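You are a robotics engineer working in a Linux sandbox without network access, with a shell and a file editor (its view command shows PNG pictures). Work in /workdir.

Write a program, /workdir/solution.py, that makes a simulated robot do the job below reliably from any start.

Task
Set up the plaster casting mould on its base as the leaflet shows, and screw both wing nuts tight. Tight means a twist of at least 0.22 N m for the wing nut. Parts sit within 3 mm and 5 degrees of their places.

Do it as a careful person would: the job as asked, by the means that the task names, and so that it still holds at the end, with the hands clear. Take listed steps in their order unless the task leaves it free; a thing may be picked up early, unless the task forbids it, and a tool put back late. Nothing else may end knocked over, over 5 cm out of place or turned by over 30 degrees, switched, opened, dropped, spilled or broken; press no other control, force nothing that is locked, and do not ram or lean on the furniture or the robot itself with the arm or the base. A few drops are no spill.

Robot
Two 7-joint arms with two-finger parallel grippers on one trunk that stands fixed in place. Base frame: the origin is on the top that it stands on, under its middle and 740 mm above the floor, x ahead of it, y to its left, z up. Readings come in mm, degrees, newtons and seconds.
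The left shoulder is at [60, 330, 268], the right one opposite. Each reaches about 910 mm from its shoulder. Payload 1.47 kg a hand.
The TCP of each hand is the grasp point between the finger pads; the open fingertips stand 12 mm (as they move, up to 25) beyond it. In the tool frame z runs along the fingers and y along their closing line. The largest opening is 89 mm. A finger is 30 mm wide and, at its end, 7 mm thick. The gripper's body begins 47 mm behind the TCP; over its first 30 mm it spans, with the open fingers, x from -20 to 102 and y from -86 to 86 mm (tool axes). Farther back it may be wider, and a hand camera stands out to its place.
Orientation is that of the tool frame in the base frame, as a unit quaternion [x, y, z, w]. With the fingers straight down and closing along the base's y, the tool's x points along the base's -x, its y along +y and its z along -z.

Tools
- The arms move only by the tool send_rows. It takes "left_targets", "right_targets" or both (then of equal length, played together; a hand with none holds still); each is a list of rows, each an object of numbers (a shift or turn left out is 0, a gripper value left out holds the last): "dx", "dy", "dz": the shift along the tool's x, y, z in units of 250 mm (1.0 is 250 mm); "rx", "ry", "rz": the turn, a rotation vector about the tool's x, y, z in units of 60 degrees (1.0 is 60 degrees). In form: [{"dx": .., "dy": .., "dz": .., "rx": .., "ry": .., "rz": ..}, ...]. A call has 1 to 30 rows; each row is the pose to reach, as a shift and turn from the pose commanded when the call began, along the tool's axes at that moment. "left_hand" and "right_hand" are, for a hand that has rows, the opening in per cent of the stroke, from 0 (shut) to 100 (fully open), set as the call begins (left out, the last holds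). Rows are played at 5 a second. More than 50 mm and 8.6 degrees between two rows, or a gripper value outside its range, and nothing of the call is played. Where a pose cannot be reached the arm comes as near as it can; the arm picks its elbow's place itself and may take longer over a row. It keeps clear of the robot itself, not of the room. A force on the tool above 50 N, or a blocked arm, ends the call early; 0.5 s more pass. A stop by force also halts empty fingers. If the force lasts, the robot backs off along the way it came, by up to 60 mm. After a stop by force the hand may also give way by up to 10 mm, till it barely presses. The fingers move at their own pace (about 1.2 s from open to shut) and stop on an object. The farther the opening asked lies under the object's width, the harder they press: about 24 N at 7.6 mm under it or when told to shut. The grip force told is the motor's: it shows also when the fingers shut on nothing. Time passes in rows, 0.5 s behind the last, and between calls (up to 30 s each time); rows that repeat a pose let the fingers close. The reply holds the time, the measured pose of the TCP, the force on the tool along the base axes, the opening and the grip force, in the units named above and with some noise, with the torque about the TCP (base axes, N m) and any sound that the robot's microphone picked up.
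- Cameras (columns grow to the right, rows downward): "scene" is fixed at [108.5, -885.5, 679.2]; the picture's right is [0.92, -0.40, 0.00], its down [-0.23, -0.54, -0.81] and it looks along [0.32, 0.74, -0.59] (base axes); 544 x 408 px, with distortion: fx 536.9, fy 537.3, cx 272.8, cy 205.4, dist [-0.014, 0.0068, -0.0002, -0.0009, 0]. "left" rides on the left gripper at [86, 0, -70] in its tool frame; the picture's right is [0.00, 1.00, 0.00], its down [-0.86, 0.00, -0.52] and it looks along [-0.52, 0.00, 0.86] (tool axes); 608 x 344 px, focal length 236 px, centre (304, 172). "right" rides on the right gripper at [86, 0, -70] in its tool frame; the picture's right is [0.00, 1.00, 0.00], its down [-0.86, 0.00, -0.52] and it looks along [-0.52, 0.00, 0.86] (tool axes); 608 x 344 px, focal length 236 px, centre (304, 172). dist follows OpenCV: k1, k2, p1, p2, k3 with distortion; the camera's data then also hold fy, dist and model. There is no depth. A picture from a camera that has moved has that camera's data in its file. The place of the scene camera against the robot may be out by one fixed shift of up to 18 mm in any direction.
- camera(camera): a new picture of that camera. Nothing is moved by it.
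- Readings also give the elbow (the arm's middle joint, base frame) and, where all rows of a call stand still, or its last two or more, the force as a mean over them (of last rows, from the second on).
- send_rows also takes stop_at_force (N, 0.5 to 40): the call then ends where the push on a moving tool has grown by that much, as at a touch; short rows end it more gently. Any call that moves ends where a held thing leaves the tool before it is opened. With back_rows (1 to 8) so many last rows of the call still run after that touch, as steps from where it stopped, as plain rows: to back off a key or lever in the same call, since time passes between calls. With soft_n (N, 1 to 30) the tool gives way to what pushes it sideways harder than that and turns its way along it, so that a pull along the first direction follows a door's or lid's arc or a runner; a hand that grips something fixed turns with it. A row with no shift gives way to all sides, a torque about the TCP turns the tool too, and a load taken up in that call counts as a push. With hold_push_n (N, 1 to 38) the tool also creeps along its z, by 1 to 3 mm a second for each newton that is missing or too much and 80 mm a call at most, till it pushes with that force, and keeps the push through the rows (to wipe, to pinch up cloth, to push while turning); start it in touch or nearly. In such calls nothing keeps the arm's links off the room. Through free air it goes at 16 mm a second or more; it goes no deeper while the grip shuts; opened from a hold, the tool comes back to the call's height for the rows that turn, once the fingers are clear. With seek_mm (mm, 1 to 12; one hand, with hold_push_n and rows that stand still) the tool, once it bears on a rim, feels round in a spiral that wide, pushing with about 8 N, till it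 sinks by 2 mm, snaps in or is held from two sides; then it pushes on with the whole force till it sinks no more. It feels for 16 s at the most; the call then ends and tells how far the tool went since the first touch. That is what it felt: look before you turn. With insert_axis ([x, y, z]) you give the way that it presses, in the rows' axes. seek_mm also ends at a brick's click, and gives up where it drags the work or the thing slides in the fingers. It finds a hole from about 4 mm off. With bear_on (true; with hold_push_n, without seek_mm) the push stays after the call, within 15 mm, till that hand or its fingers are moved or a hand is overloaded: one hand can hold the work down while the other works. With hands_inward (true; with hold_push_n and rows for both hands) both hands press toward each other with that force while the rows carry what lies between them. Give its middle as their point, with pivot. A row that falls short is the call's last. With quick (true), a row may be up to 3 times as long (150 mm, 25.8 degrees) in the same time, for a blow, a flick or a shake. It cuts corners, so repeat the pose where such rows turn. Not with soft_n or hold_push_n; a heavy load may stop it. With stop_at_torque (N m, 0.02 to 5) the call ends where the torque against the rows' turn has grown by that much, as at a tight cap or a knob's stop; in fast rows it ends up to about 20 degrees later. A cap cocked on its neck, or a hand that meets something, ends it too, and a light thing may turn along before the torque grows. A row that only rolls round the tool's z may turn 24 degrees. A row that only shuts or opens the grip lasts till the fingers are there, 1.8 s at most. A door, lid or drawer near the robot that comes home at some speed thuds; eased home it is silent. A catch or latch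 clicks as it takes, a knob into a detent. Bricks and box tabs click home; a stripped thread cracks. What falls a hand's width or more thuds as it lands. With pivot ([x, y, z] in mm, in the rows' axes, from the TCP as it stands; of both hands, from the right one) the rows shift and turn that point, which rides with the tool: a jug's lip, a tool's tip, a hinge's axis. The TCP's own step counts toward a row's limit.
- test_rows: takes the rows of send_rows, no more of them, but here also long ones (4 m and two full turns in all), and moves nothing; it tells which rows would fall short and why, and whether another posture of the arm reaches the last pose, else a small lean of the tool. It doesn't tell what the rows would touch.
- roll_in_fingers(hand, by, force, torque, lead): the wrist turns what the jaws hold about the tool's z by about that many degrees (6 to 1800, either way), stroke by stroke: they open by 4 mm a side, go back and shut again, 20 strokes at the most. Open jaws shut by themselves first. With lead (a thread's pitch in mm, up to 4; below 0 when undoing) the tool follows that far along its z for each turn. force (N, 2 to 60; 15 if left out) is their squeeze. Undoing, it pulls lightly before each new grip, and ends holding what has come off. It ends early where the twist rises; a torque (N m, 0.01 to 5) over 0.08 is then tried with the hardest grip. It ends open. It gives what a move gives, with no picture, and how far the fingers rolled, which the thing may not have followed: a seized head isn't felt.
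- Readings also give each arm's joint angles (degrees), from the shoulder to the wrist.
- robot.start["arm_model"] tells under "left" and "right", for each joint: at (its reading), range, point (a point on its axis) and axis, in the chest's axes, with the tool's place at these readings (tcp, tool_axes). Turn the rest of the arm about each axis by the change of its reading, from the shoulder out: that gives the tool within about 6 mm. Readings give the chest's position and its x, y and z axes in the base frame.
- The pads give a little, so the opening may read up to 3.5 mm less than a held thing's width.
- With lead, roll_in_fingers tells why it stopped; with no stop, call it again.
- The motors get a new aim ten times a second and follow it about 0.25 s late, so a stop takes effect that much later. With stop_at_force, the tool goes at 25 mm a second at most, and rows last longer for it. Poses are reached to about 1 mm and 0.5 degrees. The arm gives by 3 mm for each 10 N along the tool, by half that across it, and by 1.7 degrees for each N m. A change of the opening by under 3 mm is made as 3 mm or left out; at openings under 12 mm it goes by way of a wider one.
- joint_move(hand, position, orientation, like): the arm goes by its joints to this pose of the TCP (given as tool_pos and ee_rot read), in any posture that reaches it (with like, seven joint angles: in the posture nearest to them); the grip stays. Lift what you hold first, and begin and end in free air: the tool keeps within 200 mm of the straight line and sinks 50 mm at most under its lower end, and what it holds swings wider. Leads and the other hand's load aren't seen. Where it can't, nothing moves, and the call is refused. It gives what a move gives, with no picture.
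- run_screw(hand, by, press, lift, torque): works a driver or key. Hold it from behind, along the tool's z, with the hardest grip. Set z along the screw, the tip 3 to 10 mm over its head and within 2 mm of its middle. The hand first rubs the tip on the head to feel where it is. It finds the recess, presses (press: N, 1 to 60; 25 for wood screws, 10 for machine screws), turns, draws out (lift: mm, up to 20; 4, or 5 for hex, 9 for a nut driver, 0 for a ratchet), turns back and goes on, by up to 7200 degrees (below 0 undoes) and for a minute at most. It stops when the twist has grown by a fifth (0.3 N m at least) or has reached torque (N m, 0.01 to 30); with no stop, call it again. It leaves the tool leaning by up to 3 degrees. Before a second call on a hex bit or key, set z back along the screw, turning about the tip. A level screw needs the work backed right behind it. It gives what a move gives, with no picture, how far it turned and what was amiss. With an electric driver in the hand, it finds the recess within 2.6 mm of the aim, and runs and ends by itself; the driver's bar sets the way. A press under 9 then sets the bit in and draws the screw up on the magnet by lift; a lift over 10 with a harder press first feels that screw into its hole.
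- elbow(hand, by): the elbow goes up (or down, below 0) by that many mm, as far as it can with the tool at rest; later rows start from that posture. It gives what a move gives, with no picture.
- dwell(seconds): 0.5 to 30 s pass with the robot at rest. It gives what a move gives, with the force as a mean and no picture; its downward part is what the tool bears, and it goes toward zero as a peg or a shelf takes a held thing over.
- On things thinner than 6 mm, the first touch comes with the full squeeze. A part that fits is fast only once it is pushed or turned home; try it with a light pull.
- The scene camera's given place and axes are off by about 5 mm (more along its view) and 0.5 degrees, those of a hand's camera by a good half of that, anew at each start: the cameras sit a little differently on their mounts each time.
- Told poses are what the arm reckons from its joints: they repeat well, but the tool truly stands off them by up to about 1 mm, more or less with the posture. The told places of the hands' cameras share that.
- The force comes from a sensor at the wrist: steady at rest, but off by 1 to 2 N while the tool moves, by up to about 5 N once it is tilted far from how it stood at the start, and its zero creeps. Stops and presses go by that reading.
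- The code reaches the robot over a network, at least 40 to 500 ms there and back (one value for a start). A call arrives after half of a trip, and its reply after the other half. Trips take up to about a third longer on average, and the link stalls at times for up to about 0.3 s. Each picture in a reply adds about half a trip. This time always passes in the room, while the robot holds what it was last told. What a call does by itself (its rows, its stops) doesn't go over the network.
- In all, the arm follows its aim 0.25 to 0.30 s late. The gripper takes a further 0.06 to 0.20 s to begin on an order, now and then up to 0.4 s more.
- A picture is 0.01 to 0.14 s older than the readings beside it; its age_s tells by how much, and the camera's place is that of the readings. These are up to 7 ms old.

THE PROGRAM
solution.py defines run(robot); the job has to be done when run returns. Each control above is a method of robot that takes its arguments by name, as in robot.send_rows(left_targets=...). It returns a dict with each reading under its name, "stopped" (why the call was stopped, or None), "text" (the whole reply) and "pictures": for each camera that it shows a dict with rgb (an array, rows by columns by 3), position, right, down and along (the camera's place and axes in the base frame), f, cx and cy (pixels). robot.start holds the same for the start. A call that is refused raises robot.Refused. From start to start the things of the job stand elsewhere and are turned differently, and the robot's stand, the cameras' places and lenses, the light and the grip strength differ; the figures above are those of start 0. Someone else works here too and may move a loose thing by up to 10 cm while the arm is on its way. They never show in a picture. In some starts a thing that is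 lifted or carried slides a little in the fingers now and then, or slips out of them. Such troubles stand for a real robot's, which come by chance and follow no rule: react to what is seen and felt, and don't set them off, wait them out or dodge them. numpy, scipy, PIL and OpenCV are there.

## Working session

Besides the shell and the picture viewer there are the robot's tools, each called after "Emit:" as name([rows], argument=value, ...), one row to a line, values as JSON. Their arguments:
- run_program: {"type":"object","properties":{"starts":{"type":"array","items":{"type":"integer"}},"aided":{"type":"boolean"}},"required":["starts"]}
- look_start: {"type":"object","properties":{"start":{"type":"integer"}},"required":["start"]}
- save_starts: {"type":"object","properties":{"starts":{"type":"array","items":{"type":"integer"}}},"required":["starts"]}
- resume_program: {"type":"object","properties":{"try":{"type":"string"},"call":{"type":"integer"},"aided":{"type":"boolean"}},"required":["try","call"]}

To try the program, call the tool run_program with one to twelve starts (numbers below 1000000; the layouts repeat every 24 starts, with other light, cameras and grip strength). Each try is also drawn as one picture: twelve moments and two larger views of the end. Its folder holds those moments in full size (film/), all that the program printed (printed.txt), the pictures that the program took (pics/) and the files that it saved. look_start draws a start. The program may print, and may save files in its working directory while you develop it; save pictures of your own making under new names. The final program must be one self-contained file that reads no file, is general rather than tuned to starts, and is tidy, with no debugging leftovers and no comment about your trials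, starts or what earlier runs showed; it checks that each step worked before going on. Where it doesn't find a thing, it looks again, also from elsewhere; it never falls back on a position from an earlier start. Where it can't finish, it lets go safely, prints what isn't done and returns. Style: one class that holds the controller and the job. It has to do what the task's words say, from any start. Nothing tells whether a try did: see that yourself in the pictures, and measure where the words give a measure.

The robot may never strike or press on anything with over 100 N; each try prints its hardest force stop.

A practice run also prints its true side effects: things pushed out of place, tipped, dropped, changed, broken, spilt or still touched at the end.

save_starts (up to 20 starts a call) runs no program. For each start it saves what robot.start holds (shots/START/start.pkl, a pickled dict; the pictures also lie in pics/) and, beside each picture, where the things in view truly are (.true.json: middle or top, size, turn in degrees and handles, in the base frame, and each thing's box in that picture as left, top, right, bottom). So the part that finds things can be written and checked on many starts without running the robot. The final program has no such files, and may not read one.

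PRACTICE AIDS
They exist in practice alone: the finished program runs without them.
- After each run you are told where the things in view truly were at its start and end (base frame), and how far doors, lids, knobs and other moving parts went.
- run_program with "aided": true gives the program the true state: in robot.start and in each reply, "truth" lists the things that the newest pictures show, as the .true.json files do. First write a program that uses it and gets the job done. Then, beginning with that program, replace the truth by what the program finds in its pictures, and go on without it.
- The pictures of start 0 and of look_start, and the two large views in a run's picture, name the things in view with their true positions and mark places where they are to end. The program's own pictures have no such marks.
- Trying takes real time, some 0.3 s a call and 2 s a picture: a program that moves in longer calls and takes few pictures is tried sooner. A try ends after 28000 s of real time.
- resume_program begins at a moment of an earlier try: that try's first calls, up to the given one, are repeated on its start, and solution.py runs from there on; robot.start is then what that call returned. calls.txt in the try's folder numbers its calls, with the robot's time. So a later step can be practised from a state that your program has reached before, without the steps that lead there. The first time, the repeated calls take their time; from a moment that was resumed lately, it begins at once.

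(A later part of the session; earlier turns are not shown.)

View /workdir/v/a.png

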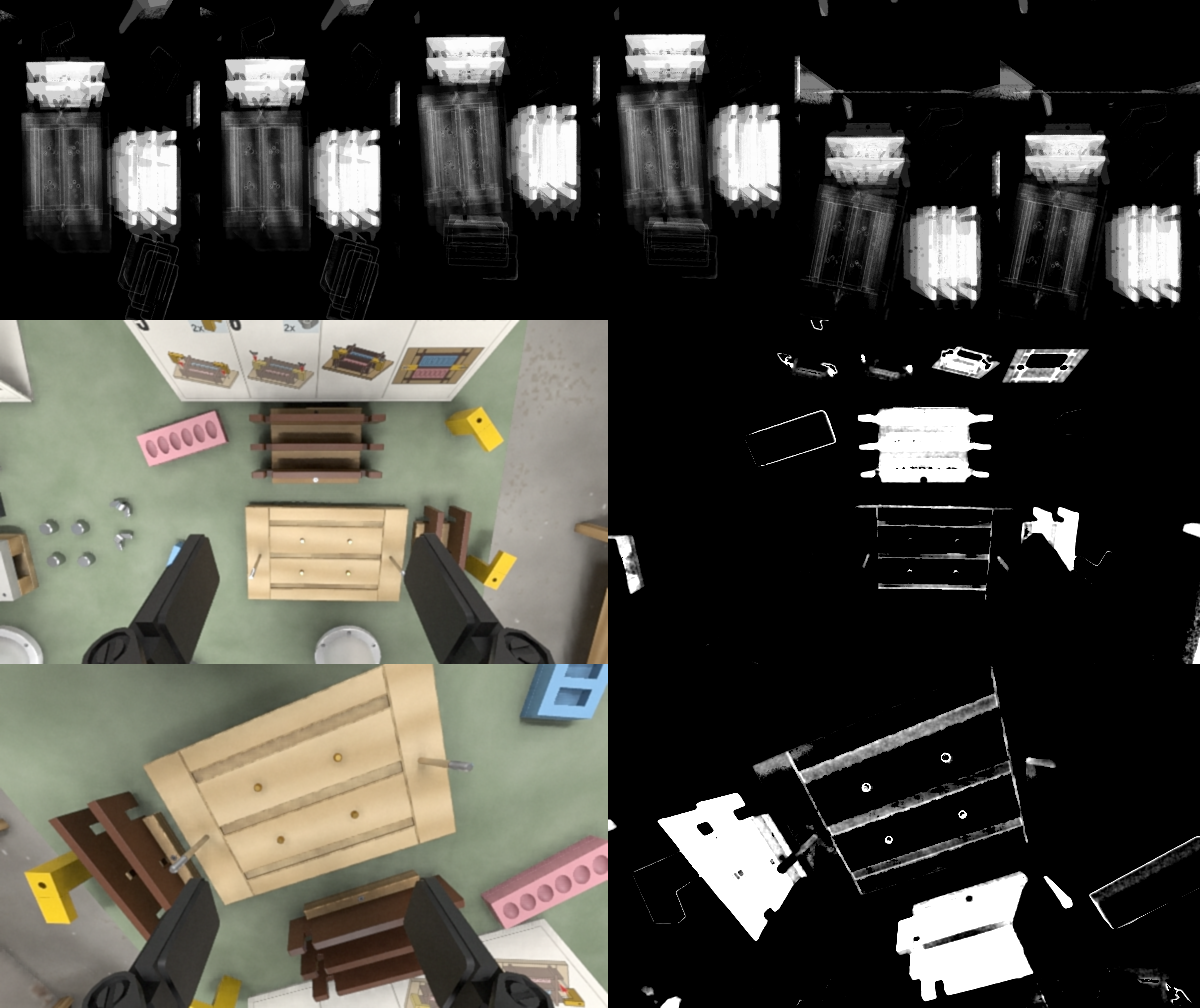

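```bash
cd /workdir; ls; wc -l src/*.py; cat src/vis.py
```

```text
base2.npy
build.py
ex1.py
ex2.py
ex3.py
ex4.py
exh.py
lg.py
lib0.py
mont.py
mountL2.npy
overview.py
pics
pv.py
rect.py
runs
shots
solution.py
src
start0
t1.py
t2.py
t3.py
t4.py
t5.py
t6.py
tv.py
v
   61 src/arm.py
   28 src/dev.py
  105 src/job.py
    8 src/main_survey.py
  417 src/vis.py
  619 total
"""Sets up the plaster casting mould as its leaflet shows and screws both wing nuts tight.

Lengths are in mm, angles in degrees, poses are 4 x 4 matrices in the base frame.
"""
from types import SimpleNamespace as Record

import cv2
import numpy as np
from scipy.spatial import ConvexHull
from scipy.spatial.transform import Rotation

X, Y, Z = np.eye(3)


# ---------------------------------------------------------------- poses

def shift(x=0.0, y=0.0, z=0.0):
    pose = np.eye(4)
    pose[:3, 3] = x, y, z
    return pose


def turn(axis, degrees):
    pose = np.eye(4)
    pose[:3, :3] = cv2.Rodrigues(np.radians(degrees) * np.asarray(axis, float))[0]
    return pose


def nudge(step):
    """The pose for a shift (first three numbers) and a rotation vector (last three)."""
    return shift(*step[:3]) @ turn(step[3:], 1.0)


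def step_of(pose):
    return np.r_[pose[:3, 3], Rotation.from_matrix(pose[:3, :3]).as_rotvec(degrees=True)]


def inverse(pose):
    return np.linalg.inv(pose)


def carry(pose, points):
    return np.asarray(points, float) @ pose[:3, :3].T + pose[:3, 3]


def heading(pose):
    return np.degrees(np.arctan2(pose[1, 0], pose[0, 0]))


def wrap(degrees, period=360.0):
    return (degrees + period / 2) % period - period / 2


def length(vectors):
    return np.linalg.norm(vectors, axis=-1)


def unit(vectors):
    return vectors / (length(vectors)[..., None] + 1e-12)


# ---------------------------------------------------------------- shapes, as unions of convex solids

def box(x, y, z):
    return np.array([[a, b, c] for a in x for b in y for c in z], float)


def plate(outline, thickness):
    return np.array([[x, side * thickness / 2, z] for x, z in outline for side in (-1, 1)], float)


def post(x, radius, z, sides=16):
    angles = np.arange(sides) * 2 * np.pi / sides
    return np.array([[x + radius * np.cos(a), radius * np.sin(a), c] for a in angles for c in z])


def bevelled(x0, x1, z0, z1, bevel, thickness):
    """A plate with its two corners at z1 cut off."""
    below = z1 - bevel * np.sign(z1 - z0)
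    return plate([(x0, z0), (x1, z0), (x1, below), (x1 - bevel, z1), (x0 + bevel, z1), (x0, below)], thickness)


def make_shape(solids, spacing=3.0):
    """The faces of each solid, and points spread along all edges."""
    faces, points, along = [], [], []
    for corners in solids:
        hull = ConvexHull(corners)
        faces.append(np.unique(hull.equations.round(5), axis=0))
        for i, neighbours in enumerate(hull.neighbors):
            for k, j in enumerate(neighbours):
                if i < j and hull.equations[i, :3] @ hull.equations[j, :3] < 0.999:
                    a, b = corners[np.delete(hull.simplices[i], k)]
                    count = max(1, round(length(b - a) / spacing))
                    points += [a + (b - a) * (n + 0.5) / count for n in range(count)]
                    along += [unit(b - a)] * count
    return Record(faces=faces, corners=np.vstack(solids), points=np.array(points), along=np.array(along))


def cast(shape, eye, targets):
    """Where the rays from eye to the targets first meet the shape (1 is at the target), and its normal there."""
    rays = targets - eye
    first, normal = np.full(len(rays), np.inf), np.zeros((len(rays), 3))
    for faces in shape.faces:
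        slope = rays @ faces[:, :3].T + 1e-12
        reach = -(faces[:, :3] @ eye + faces[:, 3]) / slope
        entering = np.where(slope < 0, reach, -np.inf)
        enter = entering.max(1)
        hit = (enter < np.where(slope > 0, reach, np.inf).min(1)) & (enter > 0) & (enter < first)
        first[hit] = enter[hit]
        normal[hit] = faces[entering[hit].argmax(1), :3]
    return first, normal


def depth_in(shape, points):
    """How deep each point lies in the shape; below zero outside it."""
    return np.max([-(points @ faces[:, :3].T + faces[:, 3]).max(1) for faces in shape.faces], axis=0)


def visible_edges(shape, eye, margin, most=None):
    """Edge points seen from eye, the way out across each, and which of them lie on the outline."""
    every = 1 if most is None else max(1, len(shape.points) // most)
    points, along = shape.points[::every], shape.along[::every]
    seen = (1 - cast(shape, eye, points)[0]) * length(points - eye) < 0.3
    points, across = points[seen], unit(np.cross(along[seen], points[seen] - eye))
    offsets = np.array([-margin, -0.1, 0.1, margin])[:, None, None]
    reach, normal = cast(shape, eye, (points + offsets * across).reshape(-1, 3))
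    hit, normal = np.isfinite(reach).reshape(4, -1), normal.reshape(4, -1, 3)
    outline = (hit[1] != hit[2]) & (hit[0] == hit[1]) & (hit[2] == hit[3])
    alike = (normal[:-1] * normal[1:]).sum(2)
    crease = hit.all(0) & (alike[1] < 0.6) & (alike[0] > 0.9) & (alike[2] > 0.9)
    across = across * np.where(hit[1], 1, -1)[:, None]
    keep = outline | crease
    return points[keep], across[keep], outline[keep]


# ---------------------------------------------------------------- the parts; each has its origin under its middle

BASE_TOP, GROOVE_FLOOR, STUD_TOP = 18.0, 13.0, 88.0
STUD_X, GROOVE_Y, NOTCH_X = 113.0, 58.2, 70.5
FRAME_TOP, CLAMP_TOP, HUB_HEIGHT, RACK_FLOOR = 62.0, 72.0, 10.0, 6.0
WING = [(7.5, 1.0), (18.0, 12.5), (18.0, 18.0), (14.3, 20.0), (6.5, 10.0)]

BASE = make_shape([box((-135, 135), (-85, 85), (0, 16.5)), bevelled(-85, 85, 13, BASE_TOP, 1.5, 193)[:, [1, 0, 2]],
                   bevelled(-135, -96, 13, BASE_TOP, 1.5, 170), bevelled(96, 135, 13, BASE_TOP, 1.5, 170)], 4.0)
STUDS = make_shape([post(side * STUD_X, 4.0, (BASE_TOP, STUD_TOP), 6) for side in (-1, 1)])
MOULD = make_shape([box((-65, 65), (-24, 24), (0, 19))], 2.0)
LONG_BOARD = make_shape([box((-95, 95), (-4.5, 4.5), (0, 27))] + [
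    bevelled(a, b, 26, 49, 2, 9) for a, b in ((-95, -75.7), (-65.3, 65.3), (75.7, 95))], 1.5)
END_BOARD = make_shape([box((-80, 80), (-4.5, 4.5), (22, 44))] + [
    bevelled(a, b, 23, 0, 2, 9) for a, b in ((-80, -63.4), (-53, -5.2), (5.2, 53), (63.4, 80))], 1.5)
CLAMP = make_shape([box((-14, 14), (-12, 12), (0, 45)), box((-14, 46), (-12, 12), (44, 54))], 1.5)
NUT = make_shape([post(0, 8.0, (0, HUB_HEIGHT))] + [
    plate([(side * r, h) for r, h in WING], 3.5) for side in (-1, 1)], 1.0)

# Colour ranges against the bench's green: log(red / green), log(blue / green), brightness.
COLOURS = {
    "bench": ((-0.12, 0.09), (-0.20, 0.11), (0.15, 1.9)),
    "wood": ((0.12, 0.38), (-0.50, 0.09), (0.30, 3.0)),
    "pink": ((0.27, 0.75), (0.07, 0.45), (0.45, 3.0)),
    "blue": ((-0.90, -0.10), (0.22, 0.90), (0.25, 3.0)),
    "brown": ((0.25, 0.95), (-0.55, 0.20), (0.10, 1.5)),
    "yellow": ((0.12, 0.60), (-4.0, -0.50), (0.40, 3.0)),
    "steel": ((-0.05, 0.22), (0.09, 0.42), (0.25, 3.0)),
    "white": ((0.02, 0.22), (0.03, 0.35), (1.00, 3.0)),
}


# ---------------------------------------------------------------- the hand, in the tool's axes

FULL_GAP = 89.0


def fingertip(gap):
    """How far the fingertips stand beyond the TCP; their linkage swings them out as they close."""
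    return np.sqrt(55.0 ** 2 - (gap / 2 - 9) ** 2) - 30.0


def finger_solids(gap, grow=0.0):
    tip, inner, solids = fingertip(gap), gap / 2, []
    width = (-16 - grow, 16 + grow)
    for side in (-1, 1):
        solids += [box(width, side * np.array([inner - grow, inner + 7 + grow]), (tip - 45, tip + grow)),
                   box(width, side * np.array([inner, inner + 13 + grow]), (tip - 45, tip - 10 + grow)),
                   np.vstack([box(width, side * np.array([inner + 1, inner + 19 + grow]), (tip - 38 + grow,)),
                              box(width, side * np.array([inner + 4, 55 + 0.36 * gap + grow]), (tip - 66, tip - 85))])]
    return solids


# ---------------------------------------------------------------- pictures

MAP_CELL = 2.0


def chroma(rgb):
    logs = np.log(cv2.GaussianBlur(rgb, (0, 0), 0.7) + 4.0)
    return logs[..., 0] - logs[..., 1], logs[..., 2] - logs[..., 1]


def bench_colour(pictures):
    """The commonest greenish colour, which all other colours are judged against."""
    rgb = np.vstack([picture["rgb"] for picture in pictures]).astype(np.float32)
    red, blue = chroma(rgb)
    chosen = (red < 0.1) & (blue < -0.08) & (red + blue < -0.16) & (rgb[..., 1] > 60)
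    for spread in (0.1, 0.06, 0.04):
        chosen = (np.hypot(red - np.median(red[chosen]), blue - np.median(blue[chosen])) < spread) & (rgb[..., 1] > 60)
    return np.median(red[chosen]), np.median(blue[chosen])


def told_pose(picture):
    pose = shift(*picture["position"])
    pose[:3, :3] = Rotation.from_matrix(np.transpose([picture[axis] for axis in ("right", "down", "along")])).as_matrix()
    return pose


def make_view(picture, bench, camera, misfit, gap):
    """camera is the camera's told pose on the tool, misfit its true pose against the told one."""
    told = told_pose(picture)
    tool = told @ inverse(camera)
    rgb = picture["rgb"].astype(np.float32)
    matrix = np.array([[picture["f"], 0, picture["cx"]], [0, picture.get("fy", picture["f"]), picture["cy"]], [0, 0, 1]])
    if "dist" in picture:
        rgb = cv2.undistort(rgb, matrix, np.asarray(picture["dist"], float))
    red, blue = chroma(rgb)
    fingers = finger_solids(gap, 1.0)
    view = Record(rgb=cv2.GaussianBlur(rgb, (0, 0), 0.6), told=told, pose=told @ misfit, tool=tool, maps={},
                  focal=matrix[[0, 1], [0, 1]], centre=matrix[:2, 2] - 0.5, clear=np.ones_like(red),
                  tones=(red - bench[0], blue - bench[1], rgb.max(2) / 118), blockers=[(make_shape(fingers, 50.0), tool)])
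    for corners in fingers:
        cv2.fillConvexPoly(view.clear, cv2.convexHull(project(view, carry(tool, corners)).astype(np.int32)), 0.0)
    return view


def colour_map(view, colour):
    """How well each pixel fits the colour, from 0 to 1."""
    if colour not in view.maps:
        inside = [np.minimum(tone - low, high - tone) / soft
                  for tone, (low, high), soft in zip(view.tones, COLOURS[colour], (0.08, 0.08, 0.1))]
        view.maps[colour] = np.clip(np.min(inside, axis=0) + 0.5, 0, 1).astype(np.float32)
    return view.maps[colour]


def project(view, points):
    local = (points - view.pose[:3, 3]) @ view.pose[:3, :3]
    return local[..., :2] / np.maximum(local[..., 2:], 1.0) * view.focal + view.centre


def on_level(view, pixels, height):
    """Where the pixels' rays meet the level plane at that height."""
    rays = np.c_[(pixels - view.centre) / view.focal, np.ones(len(pixels))] @ view.pose[:3, :3].T
    return view.pose[:3, 3] + rays * ((height - view.pose[2, 3]) / np.minimum(rays[:, 2], -0.05))[:, None]


def in_picture(view, pixels, border=2):
    return ((pixels > border) & (pixels < np.array(view.rgb.shape[1::-1]) - 1 - border)).all(-1)


def unblocked(view, points, blockers=()):
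    free = in_picture(view, project(view, points))
    for shape, pose in [*view.blockers, *blockers]:
        back = inverse(pose)
        free &= cast(shape, carry(back, view.pose[:3, 3]), carry(back, points))[0] > 0.998
    return free


def sample(image, pixels):
    pixels = pixels.astype(np.float32)
    return cv2.remap(image, pixels[..., 0], pixels[..., 1], cv2.INTER_LINEAR, borderMode=cv2.BORDER_REPLICATE)


def edges_in_view(view, shape, pose, blockers=(), most=None):
    """The shape's edges that nothing hides from the view."""
    eye = carry(inverse(pose), view.pose[:3, 3])
    margin = np.clip(2.0 * length(shape.corners.mean(0) - eye) / view.focal[0], 0.5, 1.6)
    points, across, outline = visible_edges(shape, eye, margin, most)
    free = unblocked(view, carry(pose, points + margin * across), blockers)
    free &= unblocked(view, carry(pose, points - margin * across), blockers)
    return points[free], across[free], outline[free]


def match(view, colour, edges, poses, band):
    """For each pose, how well the picture shows these edges to within band, from 0 to 1."""
    points, across, outline = edges
    likely, sides = colour_map(view, colour), []
    for offset in (-band, band):
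        sides.append(project(view, (points + offset * across) @ poses[:, :3, :3].transpose(0, 2, 1) + poses[:, None, :3, 3]))
    inner, outer = sample(view.rgb, sides[0]), sample(view.rgb, sides[1])
    contrast = np.clip(length(inner - outer) / (0.12 * length(inner + outer) + 4), 0, 1)
    inner, outer = sample(likely, sides[0]), sample(likely, sides[1])
    good = inner * np.where(outline, np.maximum(1 - outer, 0.6 * contrast), outer * (0.5 + 0.5 * contrast))
    return np.where(in_picture(view, sides[0], 0), good, 0.3).mean(1)


def edge_offsets(view, colour, pixels, normals, outline, reach):
    """How many pixels along its normal each edge truly lies, and how sure that is."""
    steps = np.arange(-reach - 2.0, reach + 2.01, 0.5)
    line = pixels[:, None] + steps[:, None] * normals[:, None]
    tangent = normals[:, None, ::-1] * (0.8, -0.8)
    rgb = sum(sample(view.rgb, line + k * tangent) for k in (-1, 0, 1)) / 3
    likely = sum(sample(colour_map(view, colour), line + k * tangent) for k in (-1, 0, 1)) / 3
    slope = length(rgb[:, 4:-2] - rgb[:, 2:-4])
    before, peak, after = slope[:, :-2], slope[:, 1:-1], slope[:, 2:]
    inner, outer = likely[:, :-8], likely[:, 8:]
    fits = np.where(outline[:, None], (0.1 + 0.9 * inner) * (1 - 0.75 * outer), 0.6 * inner * outer)
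    merit = (peak >= before) & (peak > after) & (peak > 2.0)
    merit = merit * fits * peak / (peak + 10) * np.exp(-0.7 * (steps[4:-4] / reach) ** 2)
    best = np.arange(len(pixels)), merit.argmax(1)
    curve = np.minimum(before[best] - 2 * peak[best] + after[best], -1e-6)
    return steps[4:-4][best[1]] + np.clip(0.25 * (before[best] - after[best]) / curve, -0.5, 0.5), merit[best]


def edge_equations(view, shape, colour, pose, blockers, reach):
    """Pixel errors of the edges, their weights, and how a nudge of the part or of the camera changes them."""
    points, across, outline = edges_in_view(view, shape, pose, blockers)
    if len(points) < 5:
        return np.zeros(0), np.zeros(0), np.zeros((0, 6)), np.zeros((0, 6))
    local = carry(inverse(view.pose) @ pose, points)
    plane = across @ (view.pose[:3, :3].T @ pose[:3, :3]).T
    normals = unit(plane[:, :2])
    errors, sure = edge_offsets(view, colour, project(view, carry(pose, points)), normals, outline, reach)
    by_point = np.c_[normals, -(normals * local[:, :2]).sum(1) / local[:, 2]] * view.focal[0] / local[:, 2:]
    in_part = by_point @ view.pose[:3, :3].T @ pose[:3, :3]
    by_part = np.c_[in_part, np.radians(np.cross(points, in_part))]
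    by_camera = -np.c_[by_point, np.radians(np.cross(local, by_point))]
    return errors, sure / (1 + (errors / (0.35 * reach)) ** 2) ** 2, by_part, by_camera


def refine(views, shape, colour, pose, freedom, blockers=(), reaches=(5, 3, 2, 1.5, 1.5)):
    """Fits the pose to the pictures' edges; freedom's columns are the nudges it may make, sized as is likely."""
    total, errors = np.zeros(freedom.shape[1]), np.zeros(0)
    for reach in reaches:
        errors, weights, by_part, _ = map(np.concatenate, zip(*[
            edge_equations(view, shape, colour, pose, blockers, reach) for view in views]))
        slopes = by_part @ freedom
        step = np.linalg.solve(slopes.T @ (slopes * weights[:, None]) + np.eye(len(total)),
                               slopes.T @ (errors * weights) - total)
        total += step
        pose = pose @ nudge(freedom @ step)
    return pose, (np.mean((weights > 0.04) & (abs(errors) < 1.0)) if len(errors) >= 15 else 0.0)


def calibrate(views, base):
    """How one camera truly sits against its told pose, from its views of the base; also the base's pose."""
    likely = np.array([10, 10, 10, 3, 3, 3, 0.3, 0.3, 0.3])
    total, misfit = np.zeros(9), np.eye(4)
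    for reach in (6, 4, 3, 2, 2, 1.5, 1.5):
        errors, weights, by_part, by_camera = map(np.concatenate, zip(*[
            edge_equations(view, BASE, "wood", base, [(STUDS, base)], reach) for view in views]))
        slopes = np.c_[by_part[:, [0, 1, 5]], by_camera] * likely
        step = np.linalg.solve(slopes.T @ (slopes * weights[:, None]) + np.eye(9), slopes.T @ (errors * weights) - total)
        total += step
        base, misfit = base @ nudge(np.insert((step * likely)[:3], 2, [0, 0, 0])), misfit @ nudge((step * likely)[3:])
        for view in views:
            view.pose = view.told @ misfit
    return misfit, base


def level_freedom(pose, height=0.3, tilt=0.05):
    """The nudges of a part that rests on something level."""
    return np.kron(np.eye(2), pose[:3, :3].T) @ np.diag([10, 10, height, tilt, tilt, 10])


def grid(*ranges):
    return np.stack(np.meshgrid(*ranges, indexing="ij"), -1).reshape(-1, len(ranges))


def plan_map(views, colour, height, corner, size):
    """How well the views agree on the colour over a level plane, in cells of MAP_CELL from the corner on."""
    total, count = np.zeros(size[::-1], np.float32), np.zeros(size[::-1], np.float32)
    for view in views:
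        lens = np.array([[view.focal[0], 0, view.centre[0], 0], [0, view.focal[1], view.centre[1], 0], [0, 0, 1, 0]])
        cells = np.array([[MAP_CELL, 0, corner[0]], [0, MAP_CELL, corner[1]], [0, 0, height], [0, 0, 1]])
        seen, likely = (cv2.warpPerspective(image, lens @ inverse(view.pose) @ cells, tuple(size),
                                            flags=cv2.INTER_LINEAR | cv2.WARP_INVERSE_MAP)
                        for image in (view.clear, view.clear * colour_map(view, colour)))
        total, count = total + likely, count + seen
    return total / (count + 0.05)


def propose(views, kind, rest, area, most):
    """The likeliest poses of a part that lies in the area as rest does, anywhere and turned any way."""
    corners = carry(rest, kind.shape.corners)
    half = int(length(corners[:, :2]).max() / MAP_CELL) + 6
    cells = grid(*[np.arange(-half, half + 1.0) * MAP_CELL] * 2)[:, ::-1]
    heights = np.linspace(corners[:, 2].min() + 1, corners[:, 2].max() - 1.7, 5)
    cuts = [depth_in(kind.shape, carry(inverse(rest), np.c_[cells, 0 * cells[:, 0] + height])) for height in heights]
    best = np.argmax([(cut > -0.3).sum() * (100 + height) for cut, height in zip(cuts, heights)])
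    cut = cuts[best].reshape(2 * half + 1, -1)
    inside, around = cut > -0.3, (cut < -1.5) & (cut > -9)
    template = (inside / inside.sum() - around / around.sum()).astype(np.float32)
    corner = np.array(area[0]) - half * MAP_CELL
    size = (np.subtract(area[1], area[0]) / MAP_CELL).astype(int) + 2 * half + 1
    likely = plan_map(views, kind.colour, heights[best], corner, size)
    yaws = np.linspace(0, 360, 2 * int(np.clip(1.3 * half, 15, 60)), endpoint=False)
    symmetric = abs(template - template[::-1, ::-1]).sum() < 0.2
    score, best_yaw = np.full(size[::-1] - 2 * half, -1.0), np.zeros(size[::-1] - 2 * half)
    for yaw in yaws[:len(yaws) // 2] if symmetric else yaws:
        turned = cv2.warpAffine(template, cv2.getRotationMatrix2D((half, half), -yaw, 1), template.shape)
        fit = cv2.matchTemplate(likely, turned, cv2.TM_CCORR)
        best_yaw[fit > score], score = yaw, np.maximum(fit, score)
    poses = []
    while len(poses) < most and score.max() > 0.15:
        row, column = np.unravel_index(score.argmax(), score.shape)
        poses.append(shift(*np.add(area[0], (column * MAP_CELL, row * MAP_CELL))) @ turn(Z, best_yaw[row, column]) @ rest)
        cv2.circle(score, (int(column), int(row)), 10, -1.0, -1)
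    return poses


def judge(views, kind, pose, blockers=()):
    """How well the views bear out that the part is there, from 0 to 1."""
    scores, weights = [0.0], [8.0]
    for view in views:
        edges = edges_in_view(view, kind.shape, pose, blockers, 400)
        if len(edges[0]) >= 10:
            band = 1.6 * length(pose[:3, 3] - view.pose[:3, 3]) / view.focal[0]
            scores.append(match(view, kind.colour, edges, pose[None], band)[0])
            weights.append(len(edges[0]) / band ** 2)
    return np.average(scores, weights=weights)
```

```bash
cd /workdir; cat src/arm.py src/job.py src/dev.py src/main_survey.py build.py lg.py
```

```text
# ---------------------------------------------------------------- the arms

HANDS = ("left", "right")
DOWN = turn(Y, 180)
POSTURE_SEEDS = ((0, 0, 70), (40, 0, 70), (-40, 0, 70), (0, 100, 40), (0, -100, 40))


def make_arm(start, hand):
    model = start["arm_model"][hand]
    chest, tool = shift(*start["chest position"]), shift(*model["tcp"])
    chest[:3, :3], tool[:3, :3] = np.transpose(start["chest axes"]), np.transpose(model["tool_axes"])
    return Record(points=carry(chest, model["point"]), axes=unit(np.array(model["axis"]) @ chest[:3, :3].T),
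                  at=np.array(model["at"]), limits=np.array(model["range"]), tool=chest @ tool)


def chain(arm, angles):
    """For each row of joint angles: a point on each joint's axis, the axes, and the tool's pose."""
    pose, points, axes = np.tile(np.eye(4), (len(angles), 1, 1)), [], []
    for point, axis, change in zip(arm.points, arm.axes, (angles - arm.at).T):
        points.append(pose[:, :3, :3] @ point + pose[:, :3, 3])
        axes.append(pose[:, :3, :3] @ axis)
        pose[:, :3, :3] = pose[:, :3, :3] @ Rotation.from_rotvec(np.outer(np.radians(change), axis)).as_matrix()
        pose[:, :3, 3] = points[-1] - pose[:, :3, :3] @ point
    return np.stack(points, 1), np.stack(axes, 1), pose @ arm.tool


def solve_joints(arm, tools, angles):
    """Joint angles for the tool poses, with the third joint kept as it is, and how strained each posture is."""
    for _ in range(22):
        points, axes, reached = chain(arm, angles)
        twist = Rotation.from_matrix(tools[:, :3, :3] @ reached[:, :3, :3].transpose(0, 2, 1)).as_rotvec()
        miss = np.c_[(tools - reached)[:, :3, 3] / 300, twist]
        slopes = np.concatenate([np.cross(axes, reached[:, None, :3, 3] - points) / 300, axes], 2)
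        slopes[:, 2] = 0
        step = (slopes @ np.linalg.solve(slopes.transpose(0, 2, 1) @ slopes + 0.002 * np.eye(6), miss[..., None]))[..., 0]
        angles = angles + np.degrees(step) * 0.5 / np.maximum(abs(step).max(1, keepdims=True), 0.5)
    angles = wrap(angles + [0, 0, 0, -90, 0, 0, 0]) + [0, 0, 0, 90, 0, 0, 0]
    spare = np.c_[angles - arm.limits[:, 0], arm.limits[:, 1] - angles, (angles[:, 3] - 40) / 2, abs(angles[:, 5]) - 6]
    strain = (np.clip(1 - spare / 14, 0, None) ** 2).sum(1) * 5 + abs(angles[:, 2]) / 20 + abs(angles[:, 4]) / 200
    return angles, np.where((length(miss) < 0.01) & (spare.min(1) > 2.5), strain, np.inf)


def postures(arm, *stages):
    """The easiest posture for each list of tool poses, of which each stage is reached from the one before."""
    stages = [np.repeat(tools, len(POSTURE_SEEDS), 0) for tools in stages]
    wrists = stages[0][:, :3, 3] - 220 * stages[0][:, :3, 2] - arm.points[0]
    angles = np.tile([0.0, 0, 0, 110, 0, 0, 0], (len(wrists), 1))
    angles[:, [2, 4, 5]] = np.tile(POSTURE_SEEDS, (len(wrists) // len(POSTURE_SEEDS), 1))
    angles[:, 0] = np.degrees(np.arctan2(wrists[:, 1], wrists[:, 0])) * np.sign(arm.axes[0, 2]) - 0.7 * angles[:, 2]
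    _, axes, reached = chain(arm, angles)
    sine = (np.cross(reached[:, :3, 1], stages[0][:, :3, 1]) * axes[:, 6]).sum(1)
    angles[:, 6] = np.degrees(np.arctan2(sine, (reached[:, :3, 1] * stages[0][:, :3, 1]).sum(1)))
    total = 0.0
    for number, tools in enumerate(stages):
        solved, strain = solve_joints(arm, tools, angles)
        total = total + strain + np.where((number > 0) & (abs(solved - angles).max(1) > 60), np.inf, 0)
        angles = solved
    best = total.reshape(-1, len(POSTURE_SEEDS)).argmin(1) + np.arange(0, len(total), len(POSTURE_SEEDS))
    return angles[best], total[best]


TRAVEL_HEIGHT = 210.0
PARKING = {"left": shift(300, 400, 330) @ turn(Z, 180) @ DOWN, "right": shift(260, -560, 330) @ turn(Z, 130) @ DOWN}
SURVEY = {"left": ((440, 140, 180), (200, 170, 90), (280, -80, 220)),
          "right": ((240, -200, 150), (440, -250, 180), (330, -440, 110))}


class MouldSetter:
    def __init__(self, robot):
        self.robot = robot
        self.reading = robot.start
        self.arms = {hand: make_arm(robot.start, hand) for hand in HANDS}
        self.aim = {hand: self.tool(hand) for hand in HANDS}
        self.camera = {hand: inverse(self.tool(hand)) @ told_pose(robot.start["pictures"][hand]) for hand in HANDS}
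        self.misfit = {hand: np.eye(4) for hand in HANDS}
        self.bench = {}
        self.parked = set()

    # ------------------------------------------------------------ moving

    def tool(self, hand):
        pose = shift(*self.reading[hand + "_tool_pos"])
        pose[:3, :3] = Rotation.from_quat(self.reading[hand + "_ee_rot"]).as_matrix()
        return pose

    def gap(self, hand):
        return self.reading[hand + "_finger_gap"]

    def play(self, hand, steps, gap=None, **options):
        """Plays nudges from the present aim as rows; tells whether the hand got to the last."""
        steps = np.array(steps, float)
        rows = [dict(zip(("dx", "dy", "dz", "rx", "ry", "rz"), (step / np.repeat([250, 60], 3)).tolist())) for step in steps]
        if gap is not None:
            options[hand + "_hand"] = float(np.clip(100 * gap / FULL_GAP, 0, 100))
        start = self.aim[hand]
        self.reading = self.robot.send_rows(**{hand + "_targets": rows}, **options)
        self.parked.discard(hand)
        way = steps[-1:]
        if self.reading["stopped"]:
            way = np.linspace(np.vstack([0 * steps[0], steps[:-1]]), steps, 100).reshape(-1, 6)
        got = step_of(inverse(start) @ self.tool(hand))
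        misses = length(np.c_[way[:, :3] - got[:3], 2 * wrap(way[:, 3:] - got[3:])])
        self.aim[hand] = start @ nudge(way[misses.argmin()]) if misses.min() < 4 else self.tool(hand)
        return not self.reading["stopped"] and misses.min() < 4

    def move(self, hand, goal, pace=45.0, **options):
        """Goes straight to the goal, by pace mm a row."""
        way = step_of(inverse(self.aim[hand]) @ goal)
        count = int(np.clip(np.ceil(max(length(way[:3]) / pace, length(way[3:]) / 8)), 1, 30))
        return self.play(hand, np.linspace(way / count, way, count), **options)

    def set_gap(self, hand, gap):
        self.play(hand, [np.zeros(6)], gap=gap)

    def rise(self, hand):
        if self.aim[hand][2, 3] < TRAVEL_HEIGHT - 10:
            self.move(hand, shift(z=TRAVEL_HEIGHT - self.aim[hand][2, 3]) @ self.aim[hand], 30)

    def swing(self, hand, goal, angles):
        """Goes by the joints to the goal, through the free air above all things."""
        self.rise(hand)
        try:
            self.reading = self.robot.joint_move(
                hand=hand, position=goal[:3, 3].tolist(), like=angles.tolist(),
                orientation=Rotation.from_matrix(goal[:3, :3]).as_quat().tolist())
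        except self.robot.Refused:
            return False
        self.parked.discard(hand)
        self.aim[hand] = self.tool(hand) if self.reading["stopped"] else goal
        return not self.reading["stopped"]

    def park(self, hand):
        if hand not in self.parked and self.swing(hand, PARKING[hand], postures(self.arms[hand], PARKING[hand][None])[0][0]):
            self.parked.add(hand)

    def travel(self, hand, goal, angles):
        self.park(HANDS[hand == "left"])
        return self.swing(hand, goal, angles)

    # ------------------------------------------------------------ looking

    def picture(self, hand):
        picture = self.robot.camera(camera=hand)["pictures"][hand]
        if hand not in self.bench:
            self.bench[hand] = bench_colour([picture, self.robot.start["pictures"][hand]])
        return make_view(picture, self.bench[hand], self.camera[hand], self.misfit[hand], self.gap(hand))

    def look_at(self, hand, point, yaw, distance, lean=20.0):
        """A picture of the point, taken with the hand turned as nearly to the yaw as the arm allows."""
        sight = carry(self.camera[hand] @ turn(X, 8), distance * Z)
        changes = np.array([0, 20, -20, 40, -40, 70, -70, 110, -110, 180])
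        tools = np.array([shift(*point) @ turn(Z, yaw + change) @ DOWN @ turn(Y, lean) @ shift(*-sight) for change in changes])
        angles, strain = postures(self.arms[hand], tools)
        for best in np.argsort(strain + abs(changes) / 10)[:3]:
            if np.isfinite(strain[best]) and self.travel(hand, tools[best], angles[best]):
                return [self.picture(hand)]
        return []

    def survey(self):
        return [view for hand in HANDS for x, y, yaw in SURVEY[hand] for view in self.look_at(hand, (x, y, 0), yaw, 400)]


def run(robot):
    MouldSetter(robot).do_job()


# ================= development hooks
import pickle as _pk, time as _time, sys as _sys
np.set_printoptions(precision=2, suppress=True, linewidth=200)
class Tap:
    """records every call and reply"""
    def __init__(s, robot):
        s.r = robot; s.start = robot.start; s.Refused = robot.Refused; s.f = open('log.pkl', 'wb'); s.n = 0; s.truth = robot.start.get('truth')
        s.dump(('start', {}, robot.start))
    def dump(s, rec):
        name, kw, rep = rec
        if isinstance(rep, dict) and rep.get('pictures'):
            rep = dict(rep, pictures={c: dict(p, rgb=cv2.imencode('.png', p['rgb'])[1]) for c, p in rep['pictures'].items()})
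        _pk.dump((name, kw, rep), s.f); s.f.flush()
    def __getattr__(s, name):
        def call(**kw):
            try: rep = getattr(s.r, name)(**kw)
            except s.Refused as e:
                print('   REFUSED', name, e); s.dump((name, kw, str(e))); raise
            if name != 'test_rows': s.n += 1
            s.dump((name, kw, rep))
            if name == 'camera': s.truth = rep.get('truth')
            odd = [l for l in rep['text'].split('\n') if not l.startswith(('left_', 'right_', 'chest', 't:', 'left joints', 'right joints'))
                   and 'changed by as much' not in l and 'grew by the amount' not in l] if name != 'camera' else []
            if odd: print('   #%d t=%s' % (s.n, rep.get('t')), name, [o[:230] for o in odd])
            return rep
        return call
def run(robot):
    t0=_time.time()
    job = MouldSetter(Tap(robot))
    views = job.survey()
    base=[t for t in robot.start['truth'] if t['name']=='mould base'][0]
    for hand in HANDS[::-1]:
        for k in range(3): job.look_at(hand,(*base['centre'][:2],10),base['yaw']+(90,180,270)[k],250,lean=10)
    print('done',len(views),job.reading['t'],_time.time()-t0)
import sys
parts=['vis','arm','job']+sys.argv[1:]
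open('solution.py','w').write(''.join(open(f'src/{p}.py').read() for p in parts))
import pickle,time,json,glob,sys,os
exec(open('src/vis.py').read()+open('src/arm.py').read()+open('src/job.py').read())
np.set_printoptions(precision=2,suppress=True,linewidth=200)
def load(run):
    out=[]; f=open(os.path.join(run if '/' in run else 'runs/'+run,'log.pkl'),'rb')
    while True:
        try: name,kw,rep=pickle.load(f)
        except EOFError: return out
        if isinstance(rep,dict) and rep.get('pictures'):
            for p in rep['pictures'].values(): p['rgb']=cv2.imdecode(p['rgb'],1)
        out.append((name,kw,rep))
class Fake:
    class Refused(Exception): pass
    def __init__(s,log): s.log=log; s.i=1; s.start=log[0][2]; s.n=0; s.truth=s.start.get('truth')
    def __getattr__(s,name):
        def call(**kw):
            n,k,rep=s.log[s.i]; s.i+=1; s.n+=1
            assert n==name,(n,name,s.i)
            if isinstance(rep,str): raise s.Refused(rep)
            if name=='camera': s.truth=rep.get('truth')
            return rep
        return call
def views_of(log,misfit=None):
    job=MouldSetter(Fake(log)); out=[]; last=log[0][2]
    for i,(n,kw,rep) in enumerate(log):
        if n=='camera':
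            h=kw['camera']
            if h not in job.bench: job.bench[h]=bench_colour([rep['pictures'][h],log[0][2]['pictures'][h]])
            v=make_view(rep['pictures'][h],job.bench[h],job.camera[h],(misfit or job.misfit)[h],last[h+'_finger_gap']); v.hand=h; v.truth=rep.get('truth'); v.i=i; out.append(v)
        elif isinstance(rep,dict) and 'left_finger_gap' in rep: last=rep
    return job,out
def draw(view,items=(),scale=3,crop=True,pad=20,gamma=1.2,size=None,blockers=()):
    im=np.clip(255*(view.rgb[...,::-1]/255)**(1/gamma),0,255).astype(np.uint8)
    P=[]
    for shape,pose in items:
        p,a,o=edges_in_view(view,shape,pose,blockers)
        P.append((project(view,carry(pose,p)),o))
    lo=np.array([0,0]);hi=np.array(im.shape[1::-1])
    if crop and P:
        allp=np.vstack([p for p,o in P])
        if len(allp): lo=np.maximum(allp.min(0)-pad,0).astype(int); hi=np.minimum(allp.max(0)+pad,hi).astype(int)
    if size: scale=min(size[0]/(hi-lo)[0],size[1]/(hi-lo)[1])
    im=cv2.resize(im[lo[1]:hi[1],lo[0]:hi[0]],None,fx=scale,fy=scale,interpolation=cv2.INTER_CUBIC)
    for p,o in P:
        for q,k in zip(p,o):
            c=((q-lo+0.5)*scale-0.5); cv2.circle(im,(int(round(c[0])),int(round(c[1]))),1 if scale>2 else 0,(255,255,0) if k else (255,0,255),-1)
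    if size:
        out=np.zeros((size[1],size[0],3),np.uint8); h,w=min(im.shape[0],size[1]),min(im.shape[1],size[0]); out[:h,:w]=im[:h,:w]; im=out
    return im
def tile(ims,cols,out='v/a.png',labels=None):
    ims=[i.copy() for i in ims]
    if labels:
        for i,l in zip(ims,labels): cv2.putText(i,str(l),(3,12),0,0.42,(0,255,255),1)
    while len(ims)%cols: ims.append(ims[0]*0)
    cv2.imwrite(out,np.vstack([np.hstack(ims[i:i+cols]) for i in range(0,len(ims),cols)]))
def ps(T): return np.r_[T[:3,3],heading(T)]

TNAME={'mould base':'base','pink bead mould':'pink','blue dentil mould':'blue','long board':'long','end board':'end','clamp block':'clamp','wing nut':'nut','mould leaflet':'leaflet'}
def true_pose(t):
    n=TNAME.get(t['name']); c=t['centre']; z=t['foot_top_z'][0]
    T=shift(c[0],c[1],z)@turn(Z,t['yaw'])
    if n=='clamp': T=T@shift(-16)
    if n=='nut' and t['tilt']>80: T=T@shift(0,10,8)@turn(X,90)
    return n,T
def all_truth(V):
    d={}
    for v in V:
        for t in v.truth or []: d[(t['name'],tuple(t['centre']))]=t
    return [true_pose(t) for t in d.values() if t['name'] in TNAME]

def calib(job,V,verbose=False):
    kind=Record(shape=BASE,colour='wood')
    p=propose(V[:6],kind,np.eye(4),((0,-680),(620,400)),1)[0]
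    p,f=refine(V[:6],BASE,'wood',p,level_freedom(p))
    B={}
    for h in HANDS:
        job.misfit[h],B[h]=calibrate([v for v in V[:12] if v.hand==h],p)
        for v in V:
            if v.hand==h: v.pose=v.told@job.misfit[h]
    return B
```

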